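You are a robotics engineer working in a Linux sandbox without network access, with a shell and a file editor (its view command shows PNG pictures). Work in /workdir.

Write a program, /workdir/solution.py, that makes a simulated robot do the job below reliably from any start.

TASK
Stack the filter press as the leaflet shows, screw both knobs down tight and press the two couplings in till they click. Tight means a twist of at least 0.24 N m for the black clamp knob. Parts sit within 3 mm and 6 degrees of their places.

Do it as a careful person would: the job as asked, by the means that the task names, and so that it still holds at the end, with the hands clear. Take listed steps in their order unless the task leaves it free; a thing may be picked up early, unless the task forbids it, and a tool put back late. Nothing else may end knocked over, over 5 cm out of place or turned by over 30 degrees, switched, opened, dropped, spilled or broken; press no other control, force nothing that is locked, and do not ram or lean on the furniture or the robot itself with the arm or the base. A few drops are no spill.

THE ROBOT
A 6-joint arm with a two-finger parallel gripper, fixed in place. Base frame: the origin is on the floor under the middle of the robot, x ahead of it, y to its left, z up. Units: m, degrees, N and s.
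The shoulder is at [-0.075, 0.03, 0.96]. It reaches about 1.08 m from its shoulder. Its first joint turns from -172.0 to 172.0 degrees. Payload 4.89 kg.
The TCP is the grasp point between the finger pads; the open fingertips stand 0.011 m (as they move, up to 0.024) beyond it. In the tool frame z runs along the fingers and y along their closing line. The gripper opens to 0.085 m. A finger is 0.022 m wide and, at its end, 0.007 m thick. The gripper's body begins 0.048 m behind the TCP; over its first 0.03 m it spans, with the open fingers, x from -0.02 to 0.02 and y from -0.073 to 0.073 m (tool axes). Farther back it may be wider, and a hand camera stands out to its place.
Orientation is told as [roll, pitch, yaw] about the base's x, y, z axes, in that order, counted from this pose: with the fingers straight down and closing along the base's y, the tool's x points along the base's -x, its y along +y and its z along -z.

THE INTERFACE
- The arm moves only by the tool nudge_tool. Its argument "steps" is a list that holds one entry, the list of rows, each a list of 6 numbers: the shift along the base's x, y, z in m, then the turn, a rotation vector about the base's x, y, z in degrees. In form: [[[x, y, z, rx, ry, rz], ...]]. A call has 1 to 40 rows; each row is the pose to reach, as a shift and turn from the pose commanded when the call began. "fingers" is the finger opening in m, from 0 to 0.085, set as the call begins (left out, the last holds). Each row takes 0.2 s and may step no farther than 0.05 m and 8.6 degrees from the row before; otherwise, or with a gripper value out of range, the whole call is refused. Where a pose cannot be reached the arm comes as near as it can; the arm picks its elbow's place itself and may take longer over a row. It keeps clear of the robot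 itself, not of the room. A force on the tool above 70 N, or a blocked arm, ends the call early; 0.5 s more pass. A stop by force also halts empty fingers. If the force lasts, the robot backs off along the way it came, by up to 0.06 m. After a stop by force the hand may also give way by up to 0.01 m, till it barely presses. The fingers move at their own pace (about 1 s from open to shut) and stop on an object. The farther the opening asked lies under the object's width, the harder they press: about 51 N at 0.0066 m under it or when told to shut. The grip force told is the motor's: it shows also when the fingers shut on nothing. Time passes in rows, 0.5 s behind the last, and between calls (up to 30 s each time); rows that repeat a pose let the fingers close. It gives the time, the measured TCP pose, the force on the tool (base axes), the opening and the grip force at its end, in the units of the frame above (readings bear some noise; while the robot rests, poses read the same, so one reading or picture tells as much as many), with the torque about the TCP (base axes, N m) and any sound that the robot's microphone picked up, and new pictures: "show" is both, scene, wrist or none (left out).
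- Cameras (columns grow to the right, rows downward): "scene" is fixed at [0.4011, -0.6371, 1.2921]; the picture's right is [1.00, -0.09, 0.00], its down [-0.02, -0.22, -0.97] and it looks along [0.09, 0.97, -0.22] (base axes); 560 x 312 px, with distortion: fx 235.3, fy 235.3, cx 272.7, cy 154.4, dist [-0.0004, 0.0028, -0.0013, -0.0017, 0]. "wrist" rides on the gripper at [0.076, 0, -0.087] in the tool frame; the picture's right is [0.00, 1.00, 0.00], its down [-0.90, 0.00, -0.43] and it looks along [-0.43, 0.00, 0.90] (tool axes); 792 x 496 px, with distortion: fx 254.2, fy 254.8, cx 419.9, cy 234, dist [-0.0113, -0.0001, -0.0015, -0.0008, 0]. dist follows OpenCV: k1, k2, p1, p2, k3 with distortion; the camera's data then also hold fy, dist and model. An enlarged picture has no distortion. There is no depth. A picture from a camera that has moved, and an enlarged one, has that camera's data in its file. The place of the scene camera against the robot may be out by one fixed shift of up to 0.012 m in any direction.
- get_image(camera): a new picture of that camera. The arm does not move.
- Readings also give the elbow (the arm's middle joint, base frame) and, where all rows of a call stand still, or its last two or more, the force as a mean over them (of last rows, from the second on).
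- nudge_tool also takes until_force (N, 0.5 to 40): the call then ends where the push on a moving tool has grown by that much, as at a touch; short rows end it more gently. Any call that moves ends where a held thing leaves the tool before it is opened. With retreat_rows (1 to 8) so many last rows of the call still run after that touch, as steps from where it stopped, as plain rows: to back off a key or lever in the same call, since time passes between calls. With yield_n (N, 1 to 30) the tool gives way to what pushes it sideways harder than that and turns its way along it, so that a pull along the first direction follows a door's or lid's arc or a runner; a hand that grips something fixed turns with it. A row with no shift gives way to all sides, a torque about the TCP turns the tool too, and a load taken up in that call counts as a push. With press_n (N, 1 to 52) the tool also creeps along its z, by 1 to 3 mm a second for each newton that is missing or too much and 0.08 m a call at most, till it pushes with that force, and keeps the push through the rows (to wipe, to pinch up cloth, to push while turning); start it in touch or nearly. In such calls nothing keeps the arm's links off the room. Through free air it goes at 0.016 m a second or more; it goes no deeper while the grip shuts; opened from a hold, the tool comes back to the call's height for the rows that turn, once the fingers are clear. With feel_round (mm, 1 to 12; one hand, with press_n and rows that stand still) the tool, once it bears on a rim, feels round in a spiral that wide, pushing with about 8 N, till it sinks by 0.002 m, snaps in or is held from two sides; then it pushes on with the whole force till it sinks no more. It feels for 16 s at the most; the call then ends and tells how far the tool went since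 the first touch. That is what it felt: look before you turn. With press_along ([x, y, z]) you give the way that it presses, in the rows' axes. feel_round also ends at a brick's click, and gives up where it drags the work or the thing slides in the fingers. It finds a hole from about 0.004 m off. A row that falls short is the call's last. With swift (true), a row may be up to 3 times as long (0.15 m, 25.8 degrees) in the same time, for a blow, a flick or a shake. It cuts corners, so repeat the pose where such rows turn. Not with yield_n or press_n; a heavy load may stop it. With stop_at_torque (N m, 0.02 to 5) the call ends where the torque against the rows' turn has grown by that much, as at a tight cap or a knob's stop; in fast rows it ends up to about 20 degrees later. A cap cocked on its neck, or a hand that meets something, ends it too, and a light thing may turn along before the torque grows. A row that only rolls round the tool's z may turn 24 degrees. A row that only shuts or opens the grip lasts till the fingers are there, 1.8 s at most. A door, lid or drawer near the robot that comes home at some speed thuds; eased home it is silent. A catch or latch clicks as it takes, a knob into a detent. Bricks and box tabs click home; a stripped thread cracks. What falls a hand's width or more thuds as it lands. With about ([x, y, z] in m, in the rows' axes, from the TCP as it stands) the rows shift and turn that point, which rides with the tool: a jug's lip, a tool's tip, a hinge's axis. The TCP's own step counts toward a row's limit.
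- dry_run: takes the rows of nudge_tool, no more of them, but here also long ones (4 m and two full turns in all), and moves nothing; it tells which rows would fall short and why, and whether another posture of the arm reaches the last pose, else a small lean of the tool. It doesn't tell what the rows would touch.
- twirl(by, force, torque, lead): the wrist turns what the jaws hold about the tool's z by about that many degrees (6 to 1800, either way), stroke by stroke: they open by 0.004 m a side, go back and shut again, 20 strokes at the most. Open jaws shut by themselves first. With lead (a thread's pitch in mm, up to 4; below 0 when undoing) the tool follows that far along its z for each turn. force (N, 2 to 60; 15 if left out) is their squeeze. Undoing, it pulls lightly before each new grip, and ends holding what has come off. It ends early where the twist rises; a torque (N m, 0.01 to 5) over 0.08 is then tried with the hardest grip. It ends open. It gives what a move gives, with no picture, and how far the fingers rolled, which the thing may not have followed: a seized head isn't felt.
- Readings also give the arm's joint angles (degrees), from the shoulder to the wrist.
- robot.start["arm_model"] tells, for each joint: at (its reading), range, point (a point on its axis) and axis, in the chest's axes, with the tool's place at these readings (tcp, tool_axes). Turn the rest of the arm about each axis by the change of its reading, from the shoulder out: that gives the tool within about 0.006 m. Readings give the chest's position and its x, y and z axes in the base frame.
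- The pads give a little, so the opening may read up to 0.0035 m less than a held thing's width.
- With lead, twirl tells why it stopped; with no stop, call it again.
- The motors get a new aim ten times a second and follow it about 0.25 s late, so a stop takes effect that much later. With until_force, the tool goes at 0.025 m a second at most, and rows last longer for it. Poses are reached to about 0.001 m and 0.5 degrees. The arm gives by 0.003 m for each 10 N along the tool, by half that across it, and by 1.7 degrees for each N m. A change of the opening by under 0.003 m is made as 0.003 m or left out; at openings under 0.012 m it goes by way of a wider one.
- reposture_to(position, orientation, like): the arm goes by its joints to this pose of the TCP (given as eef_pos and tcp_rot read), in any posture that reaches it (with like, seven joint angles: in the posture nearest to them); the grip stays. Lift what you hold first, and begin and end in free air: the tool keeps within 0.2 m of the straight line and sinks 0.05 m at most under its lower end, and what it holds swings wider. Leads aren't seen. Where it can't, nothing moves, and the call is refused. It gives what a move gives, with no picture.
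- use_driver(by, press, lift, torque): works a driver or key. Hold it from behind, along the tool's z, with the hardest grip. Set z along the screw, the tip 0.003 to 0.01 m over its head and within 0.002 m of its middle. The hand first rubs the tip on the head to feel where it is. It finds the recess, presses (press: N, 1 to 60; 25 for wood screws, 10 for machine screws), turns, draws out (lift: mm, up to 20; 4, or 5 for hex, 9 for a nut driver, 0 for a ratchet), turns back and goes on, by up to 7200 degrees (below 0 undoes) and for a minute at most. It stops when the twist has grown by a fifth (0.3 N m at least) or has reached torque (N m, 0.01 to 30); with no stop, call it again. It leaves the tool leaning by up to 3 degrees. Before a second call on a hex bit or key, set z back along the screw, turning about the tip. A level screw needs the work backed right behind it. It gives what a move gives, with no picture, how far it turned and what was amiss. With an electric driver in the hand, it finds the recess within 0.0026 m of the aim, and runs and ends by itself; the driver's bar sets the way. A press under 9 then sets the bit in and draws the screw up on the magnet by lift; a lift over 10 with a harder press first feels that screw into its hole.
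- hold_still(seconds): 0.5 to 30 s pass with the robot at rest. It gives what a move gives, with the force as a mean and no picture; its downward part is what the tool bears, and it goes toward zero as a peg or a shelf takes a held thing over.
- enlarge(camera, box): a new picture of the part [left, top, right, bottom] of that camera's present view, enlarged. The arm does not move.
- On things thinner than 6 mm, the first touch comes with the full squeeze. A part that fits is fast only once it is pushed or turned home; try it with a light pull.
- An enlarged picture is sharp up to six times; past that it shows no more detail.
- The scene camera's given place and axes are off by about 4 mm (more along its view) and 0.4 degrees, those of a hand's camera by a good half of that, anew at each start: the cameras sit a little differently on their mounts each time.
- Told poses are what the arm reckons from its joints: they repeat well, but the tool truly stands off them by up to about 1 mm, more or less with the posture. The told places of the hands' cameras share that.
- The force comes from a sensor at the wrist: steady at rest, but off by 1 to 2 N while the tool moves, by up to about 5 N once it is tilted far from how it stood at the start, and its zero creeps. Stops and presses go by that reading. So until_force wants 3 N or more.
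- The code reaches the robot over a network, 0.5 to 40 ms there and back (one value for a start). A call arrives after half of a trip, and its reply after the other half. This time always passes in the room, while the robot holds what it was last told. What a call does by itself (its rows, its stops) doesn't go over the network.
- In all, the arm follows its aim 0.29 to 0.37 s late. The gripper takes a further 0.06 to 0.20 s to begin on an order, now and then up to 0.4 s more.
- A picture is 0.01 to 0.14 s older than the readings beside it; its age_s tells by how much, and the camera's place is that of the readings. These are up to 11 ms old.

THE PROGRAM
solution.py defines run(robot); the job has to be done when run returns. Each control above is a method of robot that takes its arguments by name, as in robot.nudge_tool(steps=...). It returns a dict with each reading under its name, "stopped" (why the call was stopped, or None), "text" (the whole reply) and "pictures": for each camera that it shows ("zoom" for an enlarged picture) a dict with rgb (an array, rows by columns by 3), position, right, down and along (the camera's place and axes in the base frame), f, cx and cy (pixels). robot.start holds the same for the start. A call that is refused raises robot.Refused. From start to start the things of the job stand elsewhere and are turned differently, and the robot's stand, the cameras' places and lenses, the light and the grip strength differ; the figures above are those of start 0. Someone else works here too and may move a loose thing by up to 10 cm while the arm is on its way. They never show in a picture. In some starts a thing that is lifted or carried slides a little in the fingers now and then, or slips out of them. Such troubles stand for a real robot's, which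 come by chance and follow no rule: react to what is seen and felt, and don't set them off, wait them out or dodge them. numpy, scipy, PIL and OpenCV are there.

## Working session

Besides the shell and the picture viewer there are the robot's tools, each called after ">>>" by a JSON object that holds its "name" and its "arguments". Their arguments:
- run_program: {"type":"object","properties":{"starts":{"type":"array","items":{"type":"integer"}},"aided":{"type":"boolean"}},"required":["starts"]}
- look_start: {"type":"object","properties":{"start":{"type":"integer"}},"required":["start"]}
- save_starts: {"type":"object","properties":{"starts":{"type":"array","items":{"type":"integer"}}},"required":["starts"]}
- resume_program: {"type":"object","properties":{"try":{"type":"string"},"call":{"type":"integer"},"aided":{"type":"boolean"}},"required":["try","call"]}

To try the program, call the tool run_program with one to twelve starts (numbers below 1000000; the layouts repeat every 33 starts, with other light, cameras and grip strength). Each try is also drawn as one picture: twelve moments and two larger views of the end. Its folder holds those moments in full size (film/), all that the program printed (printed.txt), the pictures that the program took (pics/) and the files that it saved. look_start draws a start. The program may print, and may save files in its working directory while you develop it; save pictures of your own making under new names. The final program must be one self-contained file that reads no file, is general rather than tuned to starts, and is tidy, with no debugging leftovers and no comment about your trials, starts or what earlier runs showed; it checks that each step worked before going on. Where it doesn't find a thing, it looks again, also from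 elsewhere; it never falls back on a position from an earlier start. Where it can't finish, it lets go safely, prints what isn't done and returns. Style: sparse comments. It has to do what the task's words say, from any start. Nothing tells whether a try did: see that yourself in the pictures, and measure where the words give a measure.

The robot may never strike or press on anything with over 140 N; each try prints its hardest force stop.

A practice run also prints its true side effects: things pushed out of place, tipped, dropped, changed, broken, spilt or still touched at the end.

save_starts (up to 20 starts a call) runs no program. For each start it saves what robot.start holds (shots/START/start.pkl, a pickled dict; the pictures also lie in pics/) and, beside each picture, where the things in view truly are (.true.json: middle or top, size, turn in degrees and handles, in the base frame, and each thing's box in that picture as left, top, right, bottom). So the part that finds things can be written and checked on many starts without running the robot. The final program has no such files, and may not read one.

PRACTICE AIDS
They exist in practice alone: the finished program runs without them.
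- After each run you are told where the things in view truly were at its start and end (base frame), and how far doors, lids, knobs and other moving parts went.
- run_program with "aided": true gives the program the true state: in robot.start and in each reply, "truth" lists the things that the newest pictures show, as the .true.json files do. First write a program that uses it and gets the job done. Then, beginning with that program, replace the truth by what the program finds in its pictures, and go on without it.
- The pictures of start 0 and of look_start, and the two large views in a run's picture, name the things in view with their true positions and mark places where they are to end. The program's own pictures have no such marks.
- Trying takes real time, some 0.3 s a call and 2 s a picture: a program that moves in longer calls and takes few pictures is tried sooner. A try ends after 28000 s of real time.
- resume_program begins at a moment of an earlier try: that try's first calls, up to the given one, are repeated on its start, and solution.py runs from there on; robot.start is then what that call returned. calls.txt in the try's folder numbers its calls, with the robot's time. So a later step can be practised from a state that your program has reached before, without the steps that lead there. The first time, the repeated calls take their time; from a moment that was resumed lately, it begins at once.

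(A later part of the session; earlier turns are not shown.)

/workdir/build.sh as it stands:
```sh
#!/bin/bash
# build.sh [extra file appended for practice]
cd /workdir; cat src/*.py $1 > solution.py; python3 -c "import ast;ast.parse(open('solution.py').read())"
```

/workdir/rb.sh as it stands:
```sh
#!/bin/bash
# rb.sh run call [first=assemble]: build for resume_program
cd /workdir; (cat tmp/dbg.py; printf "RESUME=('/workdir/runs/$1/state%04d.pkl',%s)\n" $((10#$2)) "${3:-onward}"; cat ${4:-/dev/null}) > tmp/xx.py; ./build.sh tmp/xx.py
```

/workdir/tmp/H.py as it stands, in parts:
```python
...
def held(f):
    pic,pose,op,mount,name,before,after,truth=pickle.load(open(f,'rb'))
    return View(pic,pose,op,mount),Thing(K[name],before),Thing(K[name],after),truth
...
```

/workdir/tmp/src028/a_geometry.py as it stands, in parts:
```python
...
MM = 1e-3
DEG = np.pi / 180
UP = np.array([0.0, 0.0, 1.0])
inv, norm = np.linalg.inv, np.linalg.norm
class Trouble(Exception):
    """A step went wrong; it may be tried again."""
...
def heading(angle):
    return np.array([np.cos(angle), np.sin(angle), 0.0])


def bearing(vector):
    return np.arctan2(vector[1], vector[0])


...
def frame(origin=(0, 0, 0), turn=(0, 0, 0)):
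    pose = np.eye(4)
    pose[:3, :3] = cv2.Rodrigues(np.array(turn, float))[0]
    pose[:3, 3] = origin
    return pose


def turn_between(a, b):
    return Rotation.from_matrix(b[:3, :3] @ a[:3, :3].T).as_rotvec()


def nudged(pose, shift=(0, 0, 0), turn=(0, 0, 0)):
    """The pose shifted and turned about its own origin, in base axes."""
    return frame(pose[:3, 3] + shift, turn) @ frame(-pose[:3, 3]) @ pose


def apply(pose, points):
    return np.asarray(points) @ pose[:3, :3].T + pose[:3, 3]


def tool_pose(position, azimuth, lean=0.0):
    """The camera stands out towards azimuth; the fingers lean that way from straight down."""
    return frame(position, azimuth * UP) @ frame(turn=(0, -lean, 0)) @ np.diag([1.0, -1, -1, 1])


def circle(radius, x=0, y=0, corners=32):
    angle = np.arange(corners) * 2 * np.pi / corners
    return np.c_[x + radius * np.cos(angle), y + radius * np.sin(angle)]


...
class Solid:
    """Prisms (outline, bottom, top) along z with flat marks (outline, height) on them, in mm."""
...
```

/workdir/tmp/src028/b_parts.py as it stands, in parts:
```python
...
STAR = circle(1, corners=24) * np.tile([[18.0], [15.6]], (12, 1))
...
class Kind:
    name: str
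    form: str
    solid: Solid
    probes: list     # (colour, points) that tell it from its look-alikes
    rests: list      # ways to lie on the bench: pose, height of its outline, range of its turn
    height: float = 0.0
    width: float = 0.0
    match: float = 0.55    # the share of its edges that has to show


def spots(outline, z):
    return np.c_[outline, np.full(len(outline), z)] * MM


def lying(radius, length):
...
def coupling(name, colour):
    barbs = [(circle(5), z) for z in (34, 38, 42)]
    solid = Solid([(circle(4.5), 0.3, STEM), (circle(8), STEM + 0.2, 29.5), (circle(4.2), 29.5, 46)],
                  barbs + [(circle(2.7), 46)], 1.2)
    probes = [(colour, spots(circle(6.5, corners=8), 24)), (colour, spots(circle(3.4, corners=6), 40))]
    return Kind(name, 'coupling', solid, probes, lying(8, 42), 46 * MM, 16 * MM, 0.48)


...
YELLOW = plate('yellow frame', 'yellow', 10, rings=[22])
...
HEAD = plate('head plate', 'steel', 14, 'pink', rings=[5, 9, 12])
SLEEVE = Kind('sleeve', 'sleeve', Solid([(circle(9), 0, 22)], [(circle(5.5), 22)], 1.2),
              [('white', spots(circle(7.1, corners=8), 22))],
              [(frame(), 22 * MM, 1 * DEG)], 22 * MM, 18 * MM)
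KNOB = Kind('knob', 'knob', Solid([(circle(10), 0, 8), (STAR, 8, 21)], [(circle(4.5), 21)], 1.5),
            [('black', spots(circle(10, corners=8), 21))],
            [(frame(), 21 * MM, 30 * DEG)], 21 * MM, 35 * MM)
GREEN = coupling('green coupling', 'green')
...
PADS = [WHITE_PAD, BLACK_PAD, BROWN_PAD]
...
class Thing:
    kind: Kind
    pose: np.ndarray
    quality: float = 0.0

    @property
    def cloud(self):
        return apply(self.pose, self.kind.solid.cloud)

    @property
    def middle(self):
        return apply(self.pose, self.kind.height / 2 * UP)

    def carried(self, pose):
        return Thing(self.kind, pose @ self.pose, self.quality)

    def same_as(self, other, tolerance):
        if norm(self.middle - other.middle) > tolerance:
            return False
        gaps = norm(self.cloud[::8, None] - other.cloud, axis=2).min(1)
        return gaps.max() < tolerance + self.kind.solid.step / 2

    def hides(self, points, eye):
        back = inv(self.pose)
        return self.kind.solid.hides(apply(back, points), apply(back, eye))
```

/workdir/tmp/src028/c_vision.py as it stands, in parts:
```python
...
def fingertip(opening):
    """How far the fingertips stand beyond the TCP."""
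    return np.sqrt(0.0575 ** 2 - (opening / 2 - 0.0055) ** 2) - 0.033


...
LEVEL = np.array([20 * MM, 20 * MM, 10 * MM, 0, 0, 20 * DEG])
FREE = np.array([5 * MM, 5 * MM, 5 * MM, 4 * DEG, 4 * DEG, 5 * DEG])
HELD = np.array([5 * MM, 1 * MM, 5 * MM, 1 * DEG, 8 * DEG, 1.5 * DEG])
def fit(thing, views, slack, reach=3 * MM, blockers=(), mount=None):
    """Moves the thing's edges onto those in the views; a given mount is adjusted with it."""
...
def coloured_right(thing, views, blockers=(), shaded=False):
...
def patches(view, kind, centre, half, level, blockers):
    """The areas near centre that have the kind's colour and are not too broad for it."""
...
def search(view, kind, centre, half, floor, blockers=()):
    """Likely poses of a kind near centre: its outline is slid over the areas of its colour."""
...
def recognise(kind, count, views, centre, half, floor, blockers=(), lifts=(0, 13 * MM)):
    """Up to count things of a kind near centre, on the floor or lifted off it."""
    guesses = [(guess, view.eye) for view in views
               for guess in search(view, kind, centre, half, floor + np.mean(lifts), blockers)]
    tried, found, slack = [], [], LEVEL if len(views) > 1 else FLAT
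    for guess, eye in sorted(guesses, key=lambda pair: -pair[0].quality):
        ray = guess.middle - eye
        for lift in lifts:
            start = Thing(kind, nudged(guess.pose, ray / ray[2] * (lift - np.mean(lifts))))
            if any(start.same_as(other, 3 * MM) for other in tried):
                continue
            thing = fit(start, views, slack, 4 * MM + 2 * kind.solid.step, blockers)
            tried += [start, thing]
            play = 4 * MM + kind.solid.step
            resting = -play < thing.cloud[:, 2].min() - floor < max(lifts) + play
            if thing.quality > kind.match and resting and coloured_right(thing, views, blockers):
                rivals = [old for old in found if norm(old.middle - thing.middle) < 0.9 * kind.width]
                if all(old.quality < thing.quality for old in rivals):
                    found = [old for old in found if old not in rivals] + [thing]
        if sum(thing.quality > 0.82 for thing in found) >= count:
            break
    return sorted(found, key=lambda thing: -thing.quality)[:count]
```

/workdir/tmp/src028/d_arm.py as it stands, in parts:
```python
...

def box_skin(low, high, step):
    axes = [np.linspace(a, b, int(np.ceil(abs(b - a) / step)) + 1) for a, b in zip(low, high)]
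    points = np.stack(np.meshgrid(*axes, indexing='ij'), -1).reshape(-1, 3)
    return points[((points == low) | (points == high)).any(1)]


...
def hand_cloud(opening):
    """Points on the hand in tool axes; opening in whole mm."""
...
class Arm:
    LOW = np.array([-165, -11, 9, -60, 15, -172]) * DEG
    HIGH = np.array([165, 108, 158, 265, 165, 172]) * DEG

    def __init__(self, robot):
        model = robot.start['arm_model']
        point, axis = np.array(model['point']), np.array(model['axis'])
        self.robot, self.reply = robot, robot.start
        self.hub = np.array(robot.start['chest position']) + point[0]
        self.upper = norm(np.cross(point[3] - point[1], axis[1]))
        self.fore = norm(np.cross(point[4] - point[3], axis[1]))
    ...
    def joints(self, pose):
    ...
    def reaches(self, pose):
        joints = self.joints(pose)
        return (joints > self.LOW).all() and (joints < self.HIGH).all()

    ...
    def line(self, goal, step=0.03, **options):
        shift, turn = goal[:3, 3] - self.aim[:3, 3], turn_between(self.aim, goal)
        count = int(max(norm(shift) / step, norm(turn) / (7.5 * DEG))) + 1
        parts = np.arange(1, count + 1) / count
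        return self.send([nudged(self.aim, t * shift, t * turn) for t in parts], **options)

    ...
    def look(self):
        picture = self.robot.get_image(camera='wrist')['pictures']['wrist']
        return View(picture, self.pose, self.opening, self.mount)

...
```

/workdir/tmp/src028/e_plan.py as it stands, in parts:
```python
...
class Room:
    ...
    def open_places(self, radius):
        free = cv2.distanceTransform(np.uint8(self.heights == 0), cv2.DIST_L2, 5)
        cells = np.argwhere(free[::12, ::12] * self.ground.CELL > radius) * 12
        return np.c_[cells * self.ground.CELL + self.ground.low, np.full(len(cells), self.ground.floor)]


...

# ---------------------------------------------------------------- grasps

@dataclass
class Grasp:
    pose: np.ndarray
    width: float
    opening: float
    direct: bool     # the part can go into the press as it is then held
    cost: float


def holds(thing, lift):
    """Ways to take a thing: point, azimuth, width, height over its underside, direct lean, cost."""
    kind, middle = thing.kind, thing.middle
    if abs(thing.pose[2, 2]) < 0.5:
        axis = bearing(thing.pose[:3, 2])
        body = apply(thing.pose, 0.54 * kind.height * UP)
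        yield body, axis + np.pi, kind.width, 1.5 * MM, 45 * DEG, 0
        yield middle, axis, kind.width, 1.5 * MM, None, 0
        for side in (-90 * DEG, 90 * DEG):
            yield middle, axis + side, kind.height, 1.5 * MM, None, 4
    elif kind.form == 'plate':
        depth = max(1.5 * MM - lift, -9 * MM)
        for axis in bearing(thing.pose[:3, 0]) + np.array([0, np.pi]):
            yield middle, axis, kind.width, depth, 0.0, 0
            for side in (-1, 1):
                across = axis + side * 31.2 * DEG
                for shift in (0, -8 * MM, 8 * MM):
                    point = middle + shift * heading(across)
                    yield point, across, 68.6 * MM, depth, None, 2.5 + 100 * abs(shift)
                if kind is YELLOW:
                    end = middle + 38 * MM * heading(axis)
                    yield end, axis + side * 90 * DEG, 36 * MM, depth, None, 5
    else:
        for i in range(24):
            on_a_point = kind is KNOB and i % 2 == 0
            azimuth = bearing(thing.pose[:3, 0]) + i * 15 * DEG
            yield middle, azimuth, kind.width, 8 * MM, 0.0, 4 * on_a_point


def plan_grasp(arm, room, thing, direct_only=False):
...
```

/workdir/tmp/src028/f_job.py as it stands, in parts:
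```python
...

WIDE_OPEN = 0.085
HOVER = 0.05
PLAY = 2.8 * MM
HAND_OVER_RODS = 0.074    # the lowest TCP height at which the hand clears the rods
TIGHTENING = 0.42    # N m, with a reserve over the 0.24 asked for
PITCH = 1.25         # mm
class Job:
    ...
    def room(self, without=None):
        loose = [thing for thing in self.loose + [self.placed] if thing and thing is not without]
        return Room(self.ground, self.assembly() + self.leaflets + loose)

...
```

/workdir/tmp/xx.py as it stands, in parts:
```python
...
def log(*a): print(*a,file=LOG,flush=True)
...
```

```bash
cd /workdir; cat runs/031_start11/log.txt | cut -c1-420 | grep -v "^joint\|^elbow\|^chest"; ls runs/031_start11/pics | tail -12
```

```text
t: 823.9
eef_pos: [0.6204, 0.4718, 0.9225]
tcp_rot: [-0.2, -0.1, 44.9]
ft_force: [-0.5, 3.8, -4.0]
torque: [0.04, 0.14, -0.01]
opening: 0.0348
grasp_force: 27.5
stopped in row 3: the force on the tool changed by as much as was asked; the commanded pose now lies on the row's line, as far along as the tool got
[{'name': 'blue drain plate', 'centre': [0.589, 0.504, 0.829], 'size': [0.114, 0.056, 0.01], 'yaw': 135.0, 'tilt': 0, 'foot_top_z': [0.824, 0.834]}, {'name': 'white filter pad', 'centre': [0.589, 0.504, 0.788], 'size': [0.114, 0.056, 0.004], 'yaw': -45.0, 'tilt': 0, 'foot_top_z': [0.786, 0.79]}, {'name': 'yellow spacer frame', 'centre': [0.589, 0.504, 0.843], 'size': [0.114, 0.056, 0.01], 'yaw': -44.0, 'tilt': 0, 'fo
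[{'name': 'black clamp knob', 'centre': [0.557, 0.536, 0.894], 'size': [0.036, 0.036, 0.021], 'yaw': -23.0, 'tilt': 0, 'foot_top_z': [0.883, 0.905]}, {'name': 'black clamp knob', 'centre': [0.621, 0.472, 0.902], 'size': [0.036, 0.036, 0.021], 'yaw': -150.0, 'tilt': 0, 'foot_top_z': [0.891, 0.912]}]
      #415 hold_still stop=None [] p=[0.6206, 0.4716, 0.9243] F=[-0.7, 3.3, -1.4] open=0.0348 
t: 825.6
eef_pos: [0.6206, 0.4716, 0.9243]
tcp_rot: [-0.4, -0.3, 44.9]
ft_force: [-0.7, 3.3, -1.4]
mean force: [-0.93, 3.17, -1.3]
torque: [-0.01, 0.13, -0.02]
opening: 0.0348
grasp_force: 27.6
      #416 twirl stop=None [] p=[0.6209, 0.4713, 0.9242] F=[0.4, 0.6, -1.2] open=0.0516 ['fingers rolled: 60.0']
t: 832.0
eef_pos: [0.6209, 0.4713, 0.9242]
tcp_rot: [-0.1, -0.4, -15.0]
ft_force: [0.4, 0.6, -1.2]
mean force: [0.15, 1.07, -1.0]
torque: [-0.08, 0.05, -0.02]
opening: 0.0516
grasp_force: 0.1
fingers rolled: 60.0
strokes: 1
[{'name': 'black clamp knob', 'centre': [0.557, 0.536, 0.894], 'size': [0.036, 0.036, 0.021], 'yaw': -21.0, 'tilt': 0, 'foot_top_z': [0.883, 0.905]}, {'name': 'black clamp knob', 'centre': [0.621, 0.472, 0.902], 'size': [0.036, 0.036, 0.021], 'yaw': 149.0, 'tilt': 0, 'foot_top_z': [0.891, 0.912]}]
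end 418 832.0 36.95192313194275
493_wrist.json
493_wrist.png
494_zoom.json
494_zoom.png
495_zoom.json
495_zoom.png
498_wrist.json
498_wrist.png
499_zoom.json
499_zoom.png
```

```bash
cd /workdir; cat > tmp/e2.py <<'EOF'
VERBOSE=True
def first(j):
    r=j.robot; j.arm.aim=j.arm.pose
    def peek():
        v=j.arm.look(); log([(u['centre'],u['yaw'],u['tilt']) for u in r.truth if 'knob' in u['name']]); return v
    x=r.twirl(by=170,force=15,torque=TIGHTENING,lead=PITCH); log(x['text']); j.arm.reply=x; peek()
    x=r.twirl(by=400,force=15,torque=TIGHTENING,lead=PITCH); log(x['text']); j.arm.reply=x; peek()
RESUME=('/workdir/runs/028_start11/state0411.pkl',first)
EOF
./rb.sh 028_start11 411 onward tmp/e2.py
```

```text
(no output)
```

>>> {"name": "resume_program", "arguments": {"try": "028_start11", "call": 447, "aided": true}}

```text
start 11: the program ran to its end; ended at 835 s after 4 calls; force stops 0; side effects: none; picture: runs/032_start11/film.png
truly, at the start (base frame, m): blue drain plate middle [0.461, 0.32, 0.745], turned -180.0 degrees; white filter pad middle [0.714, 0.356, 0.756], turned -47.0 degrees; yellow spacer frame middle [0.318, 0.492, 0.745], turned 132.0 degrees; blue drain plate middle [0.409, 0.626, 0.745], turned 34.0 degrees; black filter pad middle [0.78, 0.417, 0.756], turned -47.0 degrees; yellow spacer frame middle [0.206, 0.77, 0.745], turned 122.0 degrees; blue drain plate middle [0.536, 0.676, 0.745], turned -44.0 degrees; brown filter pad middle [0.648, 0.294, 0.756], turned -47.0 degrees; yellow spacer frame middle [0.388, 0.832, 0.745], turned -146.0 degrees; steel head plate middle [0.831, 0.277, 0.747], turned -3.0 degrees; white sleeve middle [0.66, 0.576, 0.751], turned 107.0 degrees; white sleeve middle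 [0.934, 0.443, 0.751], turned 13.0 degrees; black clamp knob middle [0.507, 0.161, 0.75], turned -19.0 degrees; black clamp knob middle [1.044, 0.409, 0.75], turned 156.0 degrees; red inlet coupling middle [0.356, 0.55, 0.748], turned 31.0 degrees; green outlet coupling middle [0.413, 0.452, 0.748], turned -35.0 degrees
truly, at the end (base frame, m): blue drain plate middle [0.589, 0.504, 0.829], turned 135.0 degrees; white filter pad middle [0.589, 0.504, 0.788], turned -44.0 degrees; yellow spacer frame middle [0.589, 0.504, 0.843], turned -44.0 degrees; blue drain plate middle [0.589, 0.504, 0.781], turned -45.0 degrees; black filter pad middle [0.589, 0.504, 0.812], turned -44.0 degrees; yellow spacer frame middle [0.589, 0.504, 0.819], turned -45.0 degrees; blue drain plate middle [0.589, 0.504, 0.805], turned -45.0 degrees; brown filter pad middle [0.589, 0.504, 0.836], turned -45.0 degrees; yellow spacer frame middle [0.589, 0.504, 0.795], turned 135.0 degrees; steel head plate middle [0.589, 0.505, 0.855], turned -45.0 degrees; white sleeve middle [0.557, 0.536, 0.873], turned 69.0 degrees; white sleeve middle [0.62, 0.472, 0.873], turned 56.0 degrees; black clamp knob middle [0.557, 0.536, 0.894], turned -22.0 degrees; black clamp knob middle [0.582, 0.282, 0.75], turned 52.0 degrees; red inlet coupling middle [0.356, 0.55, 0.748], turned 31.0 degrees; green outlet coupling middle [0.413, 0.452, 0.748], turned -35.0 degrees
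```

```bash
cd /workdir; cat runs/032_start11/log.txt | cut -c1-320 | grep -v "^joint\|^elbow\|^chest"
```

```text
      #412 twirl stop=None ['heard: thud'] p=[0.618, 0.4695, 0.9268] F=[0.6, 0.4, -0.9] open=0.0516 ['fingers rolled: 170.0']
t: 832.3
eef_pos: [0.618, 0.4695, 0.9268]
tcp_rot: [-2.7, -0.2, -125.0]
ft_force: [0.6, 0.4, -0.9]
mean force: [0.57, 0.39, -0.78]
torque: [-0.05, 0.09, -0.02]
opening: 0.0516
grasp_force: 0.1
heard: thud
fingers rolled: 170.0
strokes: 2
[([0.557, 0.536, 0.894], -22.0, 0), ([0.582, 0.282, 0.75], 52.0, 0)]
      #414 twirl stop=the jaws are shut, and hold nothing [] p=[0.618, 0.4695, 0.9268] F=[0.6, 0.3, -0.8] open=0.0 ['fingers rolled: 0.0']
t: 835.4
eef_pos: [0.618, 0.4695, 0.9268]
tcp_rot: [-2.7, -0.2, -125.0]
ft_force: [0.6, 0.3, -0.8]
mean force: [0.6, 0.39, -0.74]
torque: [-0.04, 0.1, -0.02]
opening: 0.0
grasp_force: 37.0
fingers rolled: 0.0
strokes: 0
stopped: the jaws are shut, and hold nothing
[([0.557, 0.536, 0.894], -22.0, 0), ([0.582, 0.282, 0.75], 52.0, 0)]
end 415 835.4 21.737217903137207
```

```bash
cd /workdir; cat > tmp/e2.py <<'EOF'
VERBOSE=True
def first(j):
    r=j.robot; arm=j.arm; arm.aim=arm.pose
    def peek():
        v=j.arm.look(); log([(u['centre'],u['yaw'],u['tilt']) for u in r.truth if 'knob' in u['name']]); return v
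    unloaded=np.array([.3,.8,-.7])
    for i in range(8):
        push=arm.force-unloaded
        if norm(push[:2])<1 and 2<push[2]<7: break
        arm.line(nudged(arm.aim,np.r_[0.15*push[:2],np.clip(0.25*(push[2]-4.5),-1.5,1.5)]*MM)); log(arm.reply['torque'])
    peek()
    x=r.twirl(by=170,force=15,torque=TIGHTENING,lead=PITCH); log(x['text']); j.arm.reply=x; peek()
    x=r.twirl(by=400,force=15,torque=TIGHTENING,lead=PITCH); log(x['text']); j.arm.reply=x; peek()
RESUME=('/workdir/runs/028_start11/state0411.pkl',first)
EOF
./rb.sh 028_start11 411 onward tmp/e2.py
```

```text
(no output)
```

>>> {"name": "resume_program", "arguments": {"try": "028_start11", "call": 447, "aided": true}}

```text
start 11: the program ran to its end; ended at 876 s after 7 calls; force stops 0; side effects: none; picture: runs/033_start11/film.png
truly, at the start (base frame, m): blue drain plate middle [0.461, 0.32, 0.745], turned -180.0 degrees; white filter pad middle [0.714, 0.356, 0.756], turned -47.0 degrees; yellow spacer frame middle [0.318, 0.492, 0.745], turned 132.0 degrees; blue drain plate middle [0.409, 0.626, 0.745], turned 34.0 degrees; black filter pad middle [0.78, 0.417, 0.756], turned -47.0 degrees; yellow spacer frame middle [0.206, 0.77, 0.745], turned 122.0 degrees; blue drain plate middle [0.536, 0.676, 0.745], turned -44.0 degrees; brown filter pad middle [0.648, 0.294, 0.756], turned -47.0 degrees; yellow spacer frame middle [0.388, 0.832, 0.745], turned -146.0 degrees; steel head plate middle [0.831, 0.277, 0.747], turned -3.0 degrees; white sleeve middle [0.66, 0.576, 0.751], turned 107.0 degrees; white sleeve middle [0.934, 0.443, 0.751], turned 13.0 degrees; black clamp knob middle [0.507, 0.161, 0.75], turned -19.0 degrees; black clamp knob middle [1.044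, 0.409, 0.75], turned 156.0 degrees; red inlet coupling middle [0.356, 0.55, 0.748], turned 31.0 degrees; green outlet coupling middle [0.413, 0.452, 0.748], turned -35.0 degrees
truly, at the end (base frame, m): blue drain plate middle [0.589, 0.504, 0.829], turned 135.0 degrees; white filter pad middle [0.589, 0.504, 0.788], turned -45.0 degrees; yellow spacer frame middle [0.589, 0.504, 0.843], turned -44.0 degrees; blue drain plate middle [0.589, 0.504, 0.781], turned -45.0 degrees; black filter pad middle [0.589, 0.504, 0.812], turned -44.0 degrees; yellow spacer frame middle [0.589, 0.504, 0.819], turned -45.0 degrees; blue drain plate middle [0.589, 0.504, 0.805], turned -45.0 degrees; brown filter pad middle [0.589, 0.504, 0.836], turned -45.0 degrees; yellow spacer frame middle [0.589, 0.504, 0.795], turned 135.0 degrees; steel head plate middle [0.589, 0.505, 0.855], turned -45.0 degrees; white sleeve middle [0.557, 0.536, 0.873], turned 69.0 degrees; white sleeve middle [0.62, 0.472, 0.873], turned 55.0 degrees; black clamp knob middle [0.557, 0.536, 0.894], turned -17.0 degrees; black clamp knob middle [0.621, 0.472, 0.9], turned -1.0 degrees; green outlet coupling middle [0.413, 0.452, 0.748], turned -35.0 degrees; filter press base middle [0.58, 0.495, 0.817], turned -45.0 degrees
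```

```bash
cd /workdir; cat runs/033_start11/log.txt | cut -c1-320 | grep -v "^joint\|^elbow\|^chest\|^t:\|^eef\|^ft_\|^open\|^grasp\|^mean"
```

```text
      #412 nudge_tool stop=None [] p=[0.6206, 0.4715, 0.923] F=[0.1, 0.7, -1.2] open=0.0348 
[-0.05, 0.05, -0.01]
      #413 nudge_tool stop=None [] p=[0.6206, 0.4715, 0.9225] F=[0.1, 0.6, 1.5] open=0.0348 
[-0.03, 0.04, -0.01]
[([0.557, 0.536, 0.894], -22.0, 0), ([0.621, 0.472, 0.902], -150.0, 0)]
      #415 twirl stop=None [] p=[0.6212, 0.473, 0.9211] F=[0.5, 0.8, -0.5] open=0.0516 ['fingers rolled: 170.0']
tcp_rot: [0.3, 0.3, -124.9]
torque: [-0.11, 0.09, -0.02]
fingers rolled: 170.0
strokes: 2
[([0.557, 0.536, 0.894], -20.0, 0), ([0.621, 0.472, 0.901], 40.0, 0)]
      #417 twirl stop=None [] p=[0.6214, 0.4729, 0.9209] F=[0.2, 0.8, -1.0] open=0.0516 ['fingers rolled: 400.0']
tcp_rot: [-0.3, -0.5, 14.8]
torque: [-0.09, 0.02, -0.02]
fingers rolled: 400.0
strokes: 4
[([0.557, 0.536, 0.894], -17.0, 0), ([0.621, 0.472, 0.9], -1.0, 0)]
end 418 875.6 146.37032461166382
```

```bash
cd /workdir
python3 - <<'EOF'
import re
def sub(f,a,b,n=1):
    s=open(f).read(); assert s.count(a)>=1,(f,a); assert n==0 or s.count(a)==n,(f,a,s.count(a)); open(f,'w').write(s.replace(a,b))

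# ---- parts
f='src/b_parts.py'
sub(f,"""SLEEVE = Kind('sleeve', 'sleeve', Solid([(circle(9), 0, 22)], [(circle(5.5), 22)], 1.2),
              [('white', spots(circle(7.1, corners=8), 22))],""",
"""SLEEVE = Kind('sleeve', 'sleeve', Solid([(circle(9), 0, 22)], [(circle(5.5), z) for z in (0, 22)], 1.2),
              [('white', spots(circle(7, corners=8), 20.5))],""")
sub(f,"""KNOB = Kind('knob', 'knob', Solid([(circle(10), 0, 8), (STAR, 8, 21)], [(circle(4.5), 21)], 1.5),
            [('black', spots(circle(10, corners=8), 21))],""",
"""KNOB = Kind('knob', 'knob',
            Solid([(circle(10), 0, 8), (STAR, 8, 21)], [(circle(4.5), z) for z in (0, 21)], 1.5),
            [('black', spots(circle(10, corners=8), 18))],""")
sub(f,"""    match: float = 0.55    # the share of its edges that has to show
""","""    match: float = 0.55    # the share of its edges that has to show

    @property
    def tilt(self):
        \"\"\"How far its axis is from upright when it lies as it should.\"\"\"
        return np.arccos(self.rests[0][0][2, 2])
""")
sub(f,"""    def carried(self, pose):""","""    @property
    def askew(self):
        return abs(np.arccos(np.clip(self.pose[2, 2], -1, 1)) - self.kind.tilt)

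    def carried(self, pose):""")

# ---- vision
f='src/c_vision.py'
sub(f,"FREE = np.array([5 * MM, 5 * MM, 5 * MM, 4 * DEG, 4 * DEG, 5 * DEG])","FREE = np.array([8 * MM, 8 * MM, 8 * MM, 15 * DEG, 15 * DEG, 15 * DEG])")
sub(f,"rivals = [old for old in found if norm(old.middle - thing.middle) < 0.9 * kind.width]",
      "rivals = [old for old in found if norm((old.middle - thing.middle)[:2]) < 0.9 * kind.width]")
s=open(f).read().rstrip('\n')+'''


def rummage(kind, views, centre, floor, known):
    """The best match for a part that lies tilted, overturned or on top of something, or None."""
    guesses = []
    for view, lift in product(views, np.arange(0, 0.17, 0.012)):
        half = 0.55 if lift < 0.03 else 0.14
        if kind.form == 'plate':
            guesses += search(view, kind, centre, half, floor + lift, known)
        else:
            areas = patches(view, kind, centre, half, floor + lift + kind.width / 2, known)
            guesses += [Thing(kind, frame(area.mean(0) - kind.height / 2 * UP), 1.0) for area in areas]
    guesses = [guess for guess in guesses if not any(guess.same_as(other, 8 * MM) for other in known)]
    middles = np.reshape([guess.middle for guess in guesses], (-1, 3))
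    near = np.exp(-(norm(middles[:, None] - middles, axis=2) / (8 * MM)) ** 2)
    support = near @ [guess.quality for guess in guesses]
    tilts = (18, 36) if kind.form == 'plate' else (45, 90, 135, 175)
    turns = [0 * UP] + [tilt * DEG * heading(way) for tilt in tilts for way in np.arange(8) * 45 * DEG]
    best = Thing(kind, frame(), kind.match + 0.12)
    for _ in range(min(12, len(guesses))):
        guess = guesses[support.argmax()]
        support *= 1 - near[support.argmax()] ** 0.2
        for turn in turns:
            start = guess.carried(frame(guess.middle, turn) @ frame(-guess.middle))
            thing = fit(start, views, FREE, 8 * MM, known)
            if thing.quality > best.quality - 0.15:
                thing = fit(thing, views, FREE, 3 * MM, known)
            if (thing.quality > best.quality and thing.cloud[:, 2].min() > floor - 4 * MM
                    and coloured_right(thing, views, known, shaded=True)
                    and not any(thing.same_as(other, 8 * MM) for other in known)):
                best = thing
        if best.quality > 0.85:
            break
    return best if best.pose[2, 3] else None


'''
open(f,'w').write(s)

# ---- plan
f='src/e_plan.py'
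s=open(f).read(); s=s[:s.index('# ---------------------------------------------------------------- grasps')]+'''# ---------------------------------------------------------------- grasps

LEANS = np.arange(-37.5, 53, 3.75) * DEG


@dataclass
class Grasp:
    pose: np.ndarray
    up: np.ndarray   # the side from which the hand comes
    width: float
    opening: float
    height: float    # of the fingertips over the part's underside
    direct: bool     # the part can go into the press as it is then held
    cost: float


def plate_holds(thing, lift):
    """Ways to take a plate: point, azimuth, width, fingertip height, range of direct leans, cost."""
    kind, middle = thing.kind, thing.middle
    shallow = 0.0 if kind in PADS else 1.5 * MM
    deep = np.clip(1.5 * MM - lift, -9 * MM, shallow)
    direct = (0, 15 * DEG if kind in PADS else 0)
    for height in np.linspace(deep, shallow, 1 + int((shallow - deep) / (4 * MM))):
        cost = 700 * (height - deep)
        for axis in bearing(thing.pose[:3, 0]) + np.array([0, np.pi]):
            yield middle, axis, kind.width, height, direct, cost
            for side in (-1, 1):
                across = axis + side * 31.2 * DEG
                for shift in (0, -8 * MM, 8 * MM):
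                    point = middle + shift * heading(across)
                    yield point, across, 68.6 * MM, height, None, cost + 2.5 + 100 * abs(shift)
                if kind is YELLOW:
                    end = middle + 38 * MM * heading(axis)
                    yield end, axis + side * 90 * DEG, 36 * MM, height, None, cost + 5


def round_holds(thing):
    """The same for a sleeve, knob or coupling."""
    kind, middle, proper = thing.kind, thing.middle, thing.askew < 10 * DEG
    if abs(thing.pose[2, 2]) < 0.95:
        axis = bearing(thing.pose[:3, 2])
        body = apply(thing.pose, 0.54 * kind.height * UP)
        yield body, axis + np.pi, kind.width, 1.5 * MM, (45 * DEG, 45 * DEG) if proper else None, 0
        yield middle, axis, kind.width, 1.5 * MM, None, 0
        for side in (-90 * DEG, 90 * DEG) if proper else ():
            yield middle, axis + side, kind.height, 1.5 * MM, None, 4
    else:
        height = 0.36 * kind.height if thing.pose[2, 2] > 0 else 1.5 * MM
        for i in range(24):
            on_a_point = kind is KNOB and i % 2 == 0
            azimuth = bearing(thing.pose[:3, 0]) + i * 15 * DEG
            yield middle, azimuth, kind.width, height, (0, 0) if proper else None, 4 * on_a_point


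def resting_lean(held, tilt):
    """The hand's lean that brings a held part nearest to a tilt, and by how much it falls short."""
    leans = np.arange(LEANS[0], LEANS[-1] + 3 * DEG, 0.5 * DEG)
    upward = held.pose[0, 2] * np.sin(leans) - held.pose[2, 2] * np.cos(leans)
    errors = np.abs(np.arccos(np.clip(upward, -1, 1)) - tilt)
    best = np.argmin(errors + 0.02 * np.abs(leans))
    return leans[best], errors[best]


def plan_grasp(arm, room, thing, direct_only=False, failed=()):
    """The best grasp that the arm reaches without touching anything else, or None."""
    kind, tilt, options = thing.kind, frame(), []
    if kind.form == 'plate':
        tilt = frame(thing.middle, np.cross(UP, thing.pose[:3, 2]) / np.sinc(thing.askew / np.pi))
        tilt = tilt @ frame(-thing.middle)
    level = thing.carried(inv(tilt))
    underside = level.cloud[:, 2].min()
    holds = plate_holds(level, underside - room.ground.floor) if kind.form == 'plate' else round_holds(level)
    for (point, azimuth, width, height, leans, cost), lean in product(holds, LEANS):
        direct = leans is not None and leans[0] - DEG < lean < leans[1] + DEG
        if direct_only and not direct:
            continue
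        tip = fingertip(width)
        back = tip - 11 * MM * min(1, abs(np.tan(lean)))
        position = point - back * np.sin(lean) * heading(azimuth)
        position[2] = underside + height + tip * np.cos(lean) + 11 * MM * abs(np.sin(lean))
        pose = tilt @ tool_pose(position, azimuth, lean)
        rights_it = resting_lean(thing.carried(inv(pose)), kind.tilt)[1] < max(8 * DEG, thing.askew - 85 * DEG)
        if rights_it and arm.reaches(pose) and arm.reaches(nudged(pose, 0.05 * UP)):
            _, _, elbow, _, _, roll = arm.joints(pose)
            cost += abs(lean) / (15 * DEG) + abs(roll) / 8 + max(0, 25 * DEG - elbow) * 5 + 12 * (not direct)
            cost += 8 * sum(norm(other[:3, 3] - pose[:3, 3]) < 8 * MM
                            and norm(turn_between(other, pose)) < 12 * DEG for other in failed)
            for gap, squeeze in ((16 * MM, 0), (8 * MM, 2)):
                opening = min(width + gap, WIDE_OPEN)
                options.append(Grasp(pose, tilt[:3, 2], width, opening, height, direct, cost + squeeze))
    best = None
    for grasp in sorted(options, key=lambda grasp: grasp.cost):
        if best and best.cost <= grasp.cost:
            break
        clearance = room.clearance(arm.body(grasp.pose, grasp.opening))
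        if clearance:
            grasp.cost += 0.03 / clearance - 2
            if best is None or grasp.cost < best.cost:
                best = grasp
    return best


def plan_rest(arm, room, held, near):
    """The hand's pose over a free place from which the held part can be taken well, and that place."""
    kind = held.kind
    lean, error = resting_lean(held, kind.tilt)
    proper = error < 30 * DEG
    if not proper:
        lean = resting_lean(held, 90 * DEG)[0]
    hand = tool_pose((0, 0, 0), 0, lean)
    part = held.carried(hand)
    foot = frame(-np.r_[part.middle[:2], part.cloud[:, 2].min()])
    hand, part = foot @ hand, part.carried(foot)
    drop = max(0, 1 * MM - apply(hand, hand_cloud(round(arm.opening / MM)))[:, 2].min())
    options = []
    for place in room.open_places(norm(part.cloud[:, :2], axis=1).max() + 0.035):
        radius = norm((place - arm.hub)[:2])
        if 0.48 < radius < 0.86:
            options.append((norm(place - near[:3, 3]) + 2 * max(0, radius - 0.78), *place))
    for _, *place in sorted(options)[:120]:
        moves = [frame(place, yaw * UP) for yaw in np.arange(0, 360, 20) * DEG]
        for move in sorted(moves, key=lambda move: norm(turn_between(near, move @ hand))):
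            tool = nudged(move @ hand, drop * UP)
            if (arm.reaches(tool) and arm.reaches(nudged(tool, 0.05 * UP))
                    and abs(arm.joints(tool)[5]) < 165 * DEG
                    and room.clearance(arm.body(tool, arm.opening)) >= 14 * MM):
                again = plan_grasp(arm, room, part.carried(move), direct_only=proper)
                if again and again.cost < (4 if proper else 17):
                    return tool, part.carried(move)
    raise Trouble(f'there is no free place for the {kind.name}')


'''
open(f,'w').write(s)
sub('src/d_arm.py',"HIGH = np.array([165, 108, 158, 265, 165, 172]) * DEG","HIGH = np.array([165, 108, 154, 265, 165, 172]) * DEG")
sub('src/d_arm.py',"def box_skin(","WIDE_OPEN = 0.085\n\n\ndef box_skin(")
EOF
head -5 src/d_arm.py; tail -c 200 src/c_vision.py
```

```text
# ---------------------------------------------------------------- the arm

WIDE_OPEN = 0.085


           and not any(thing.same_as(other, 8 * MM) for other in known)):
                best = thing
        if best.quality > 0.85:
            break
    return best if best.pose[2, 3] else None
```

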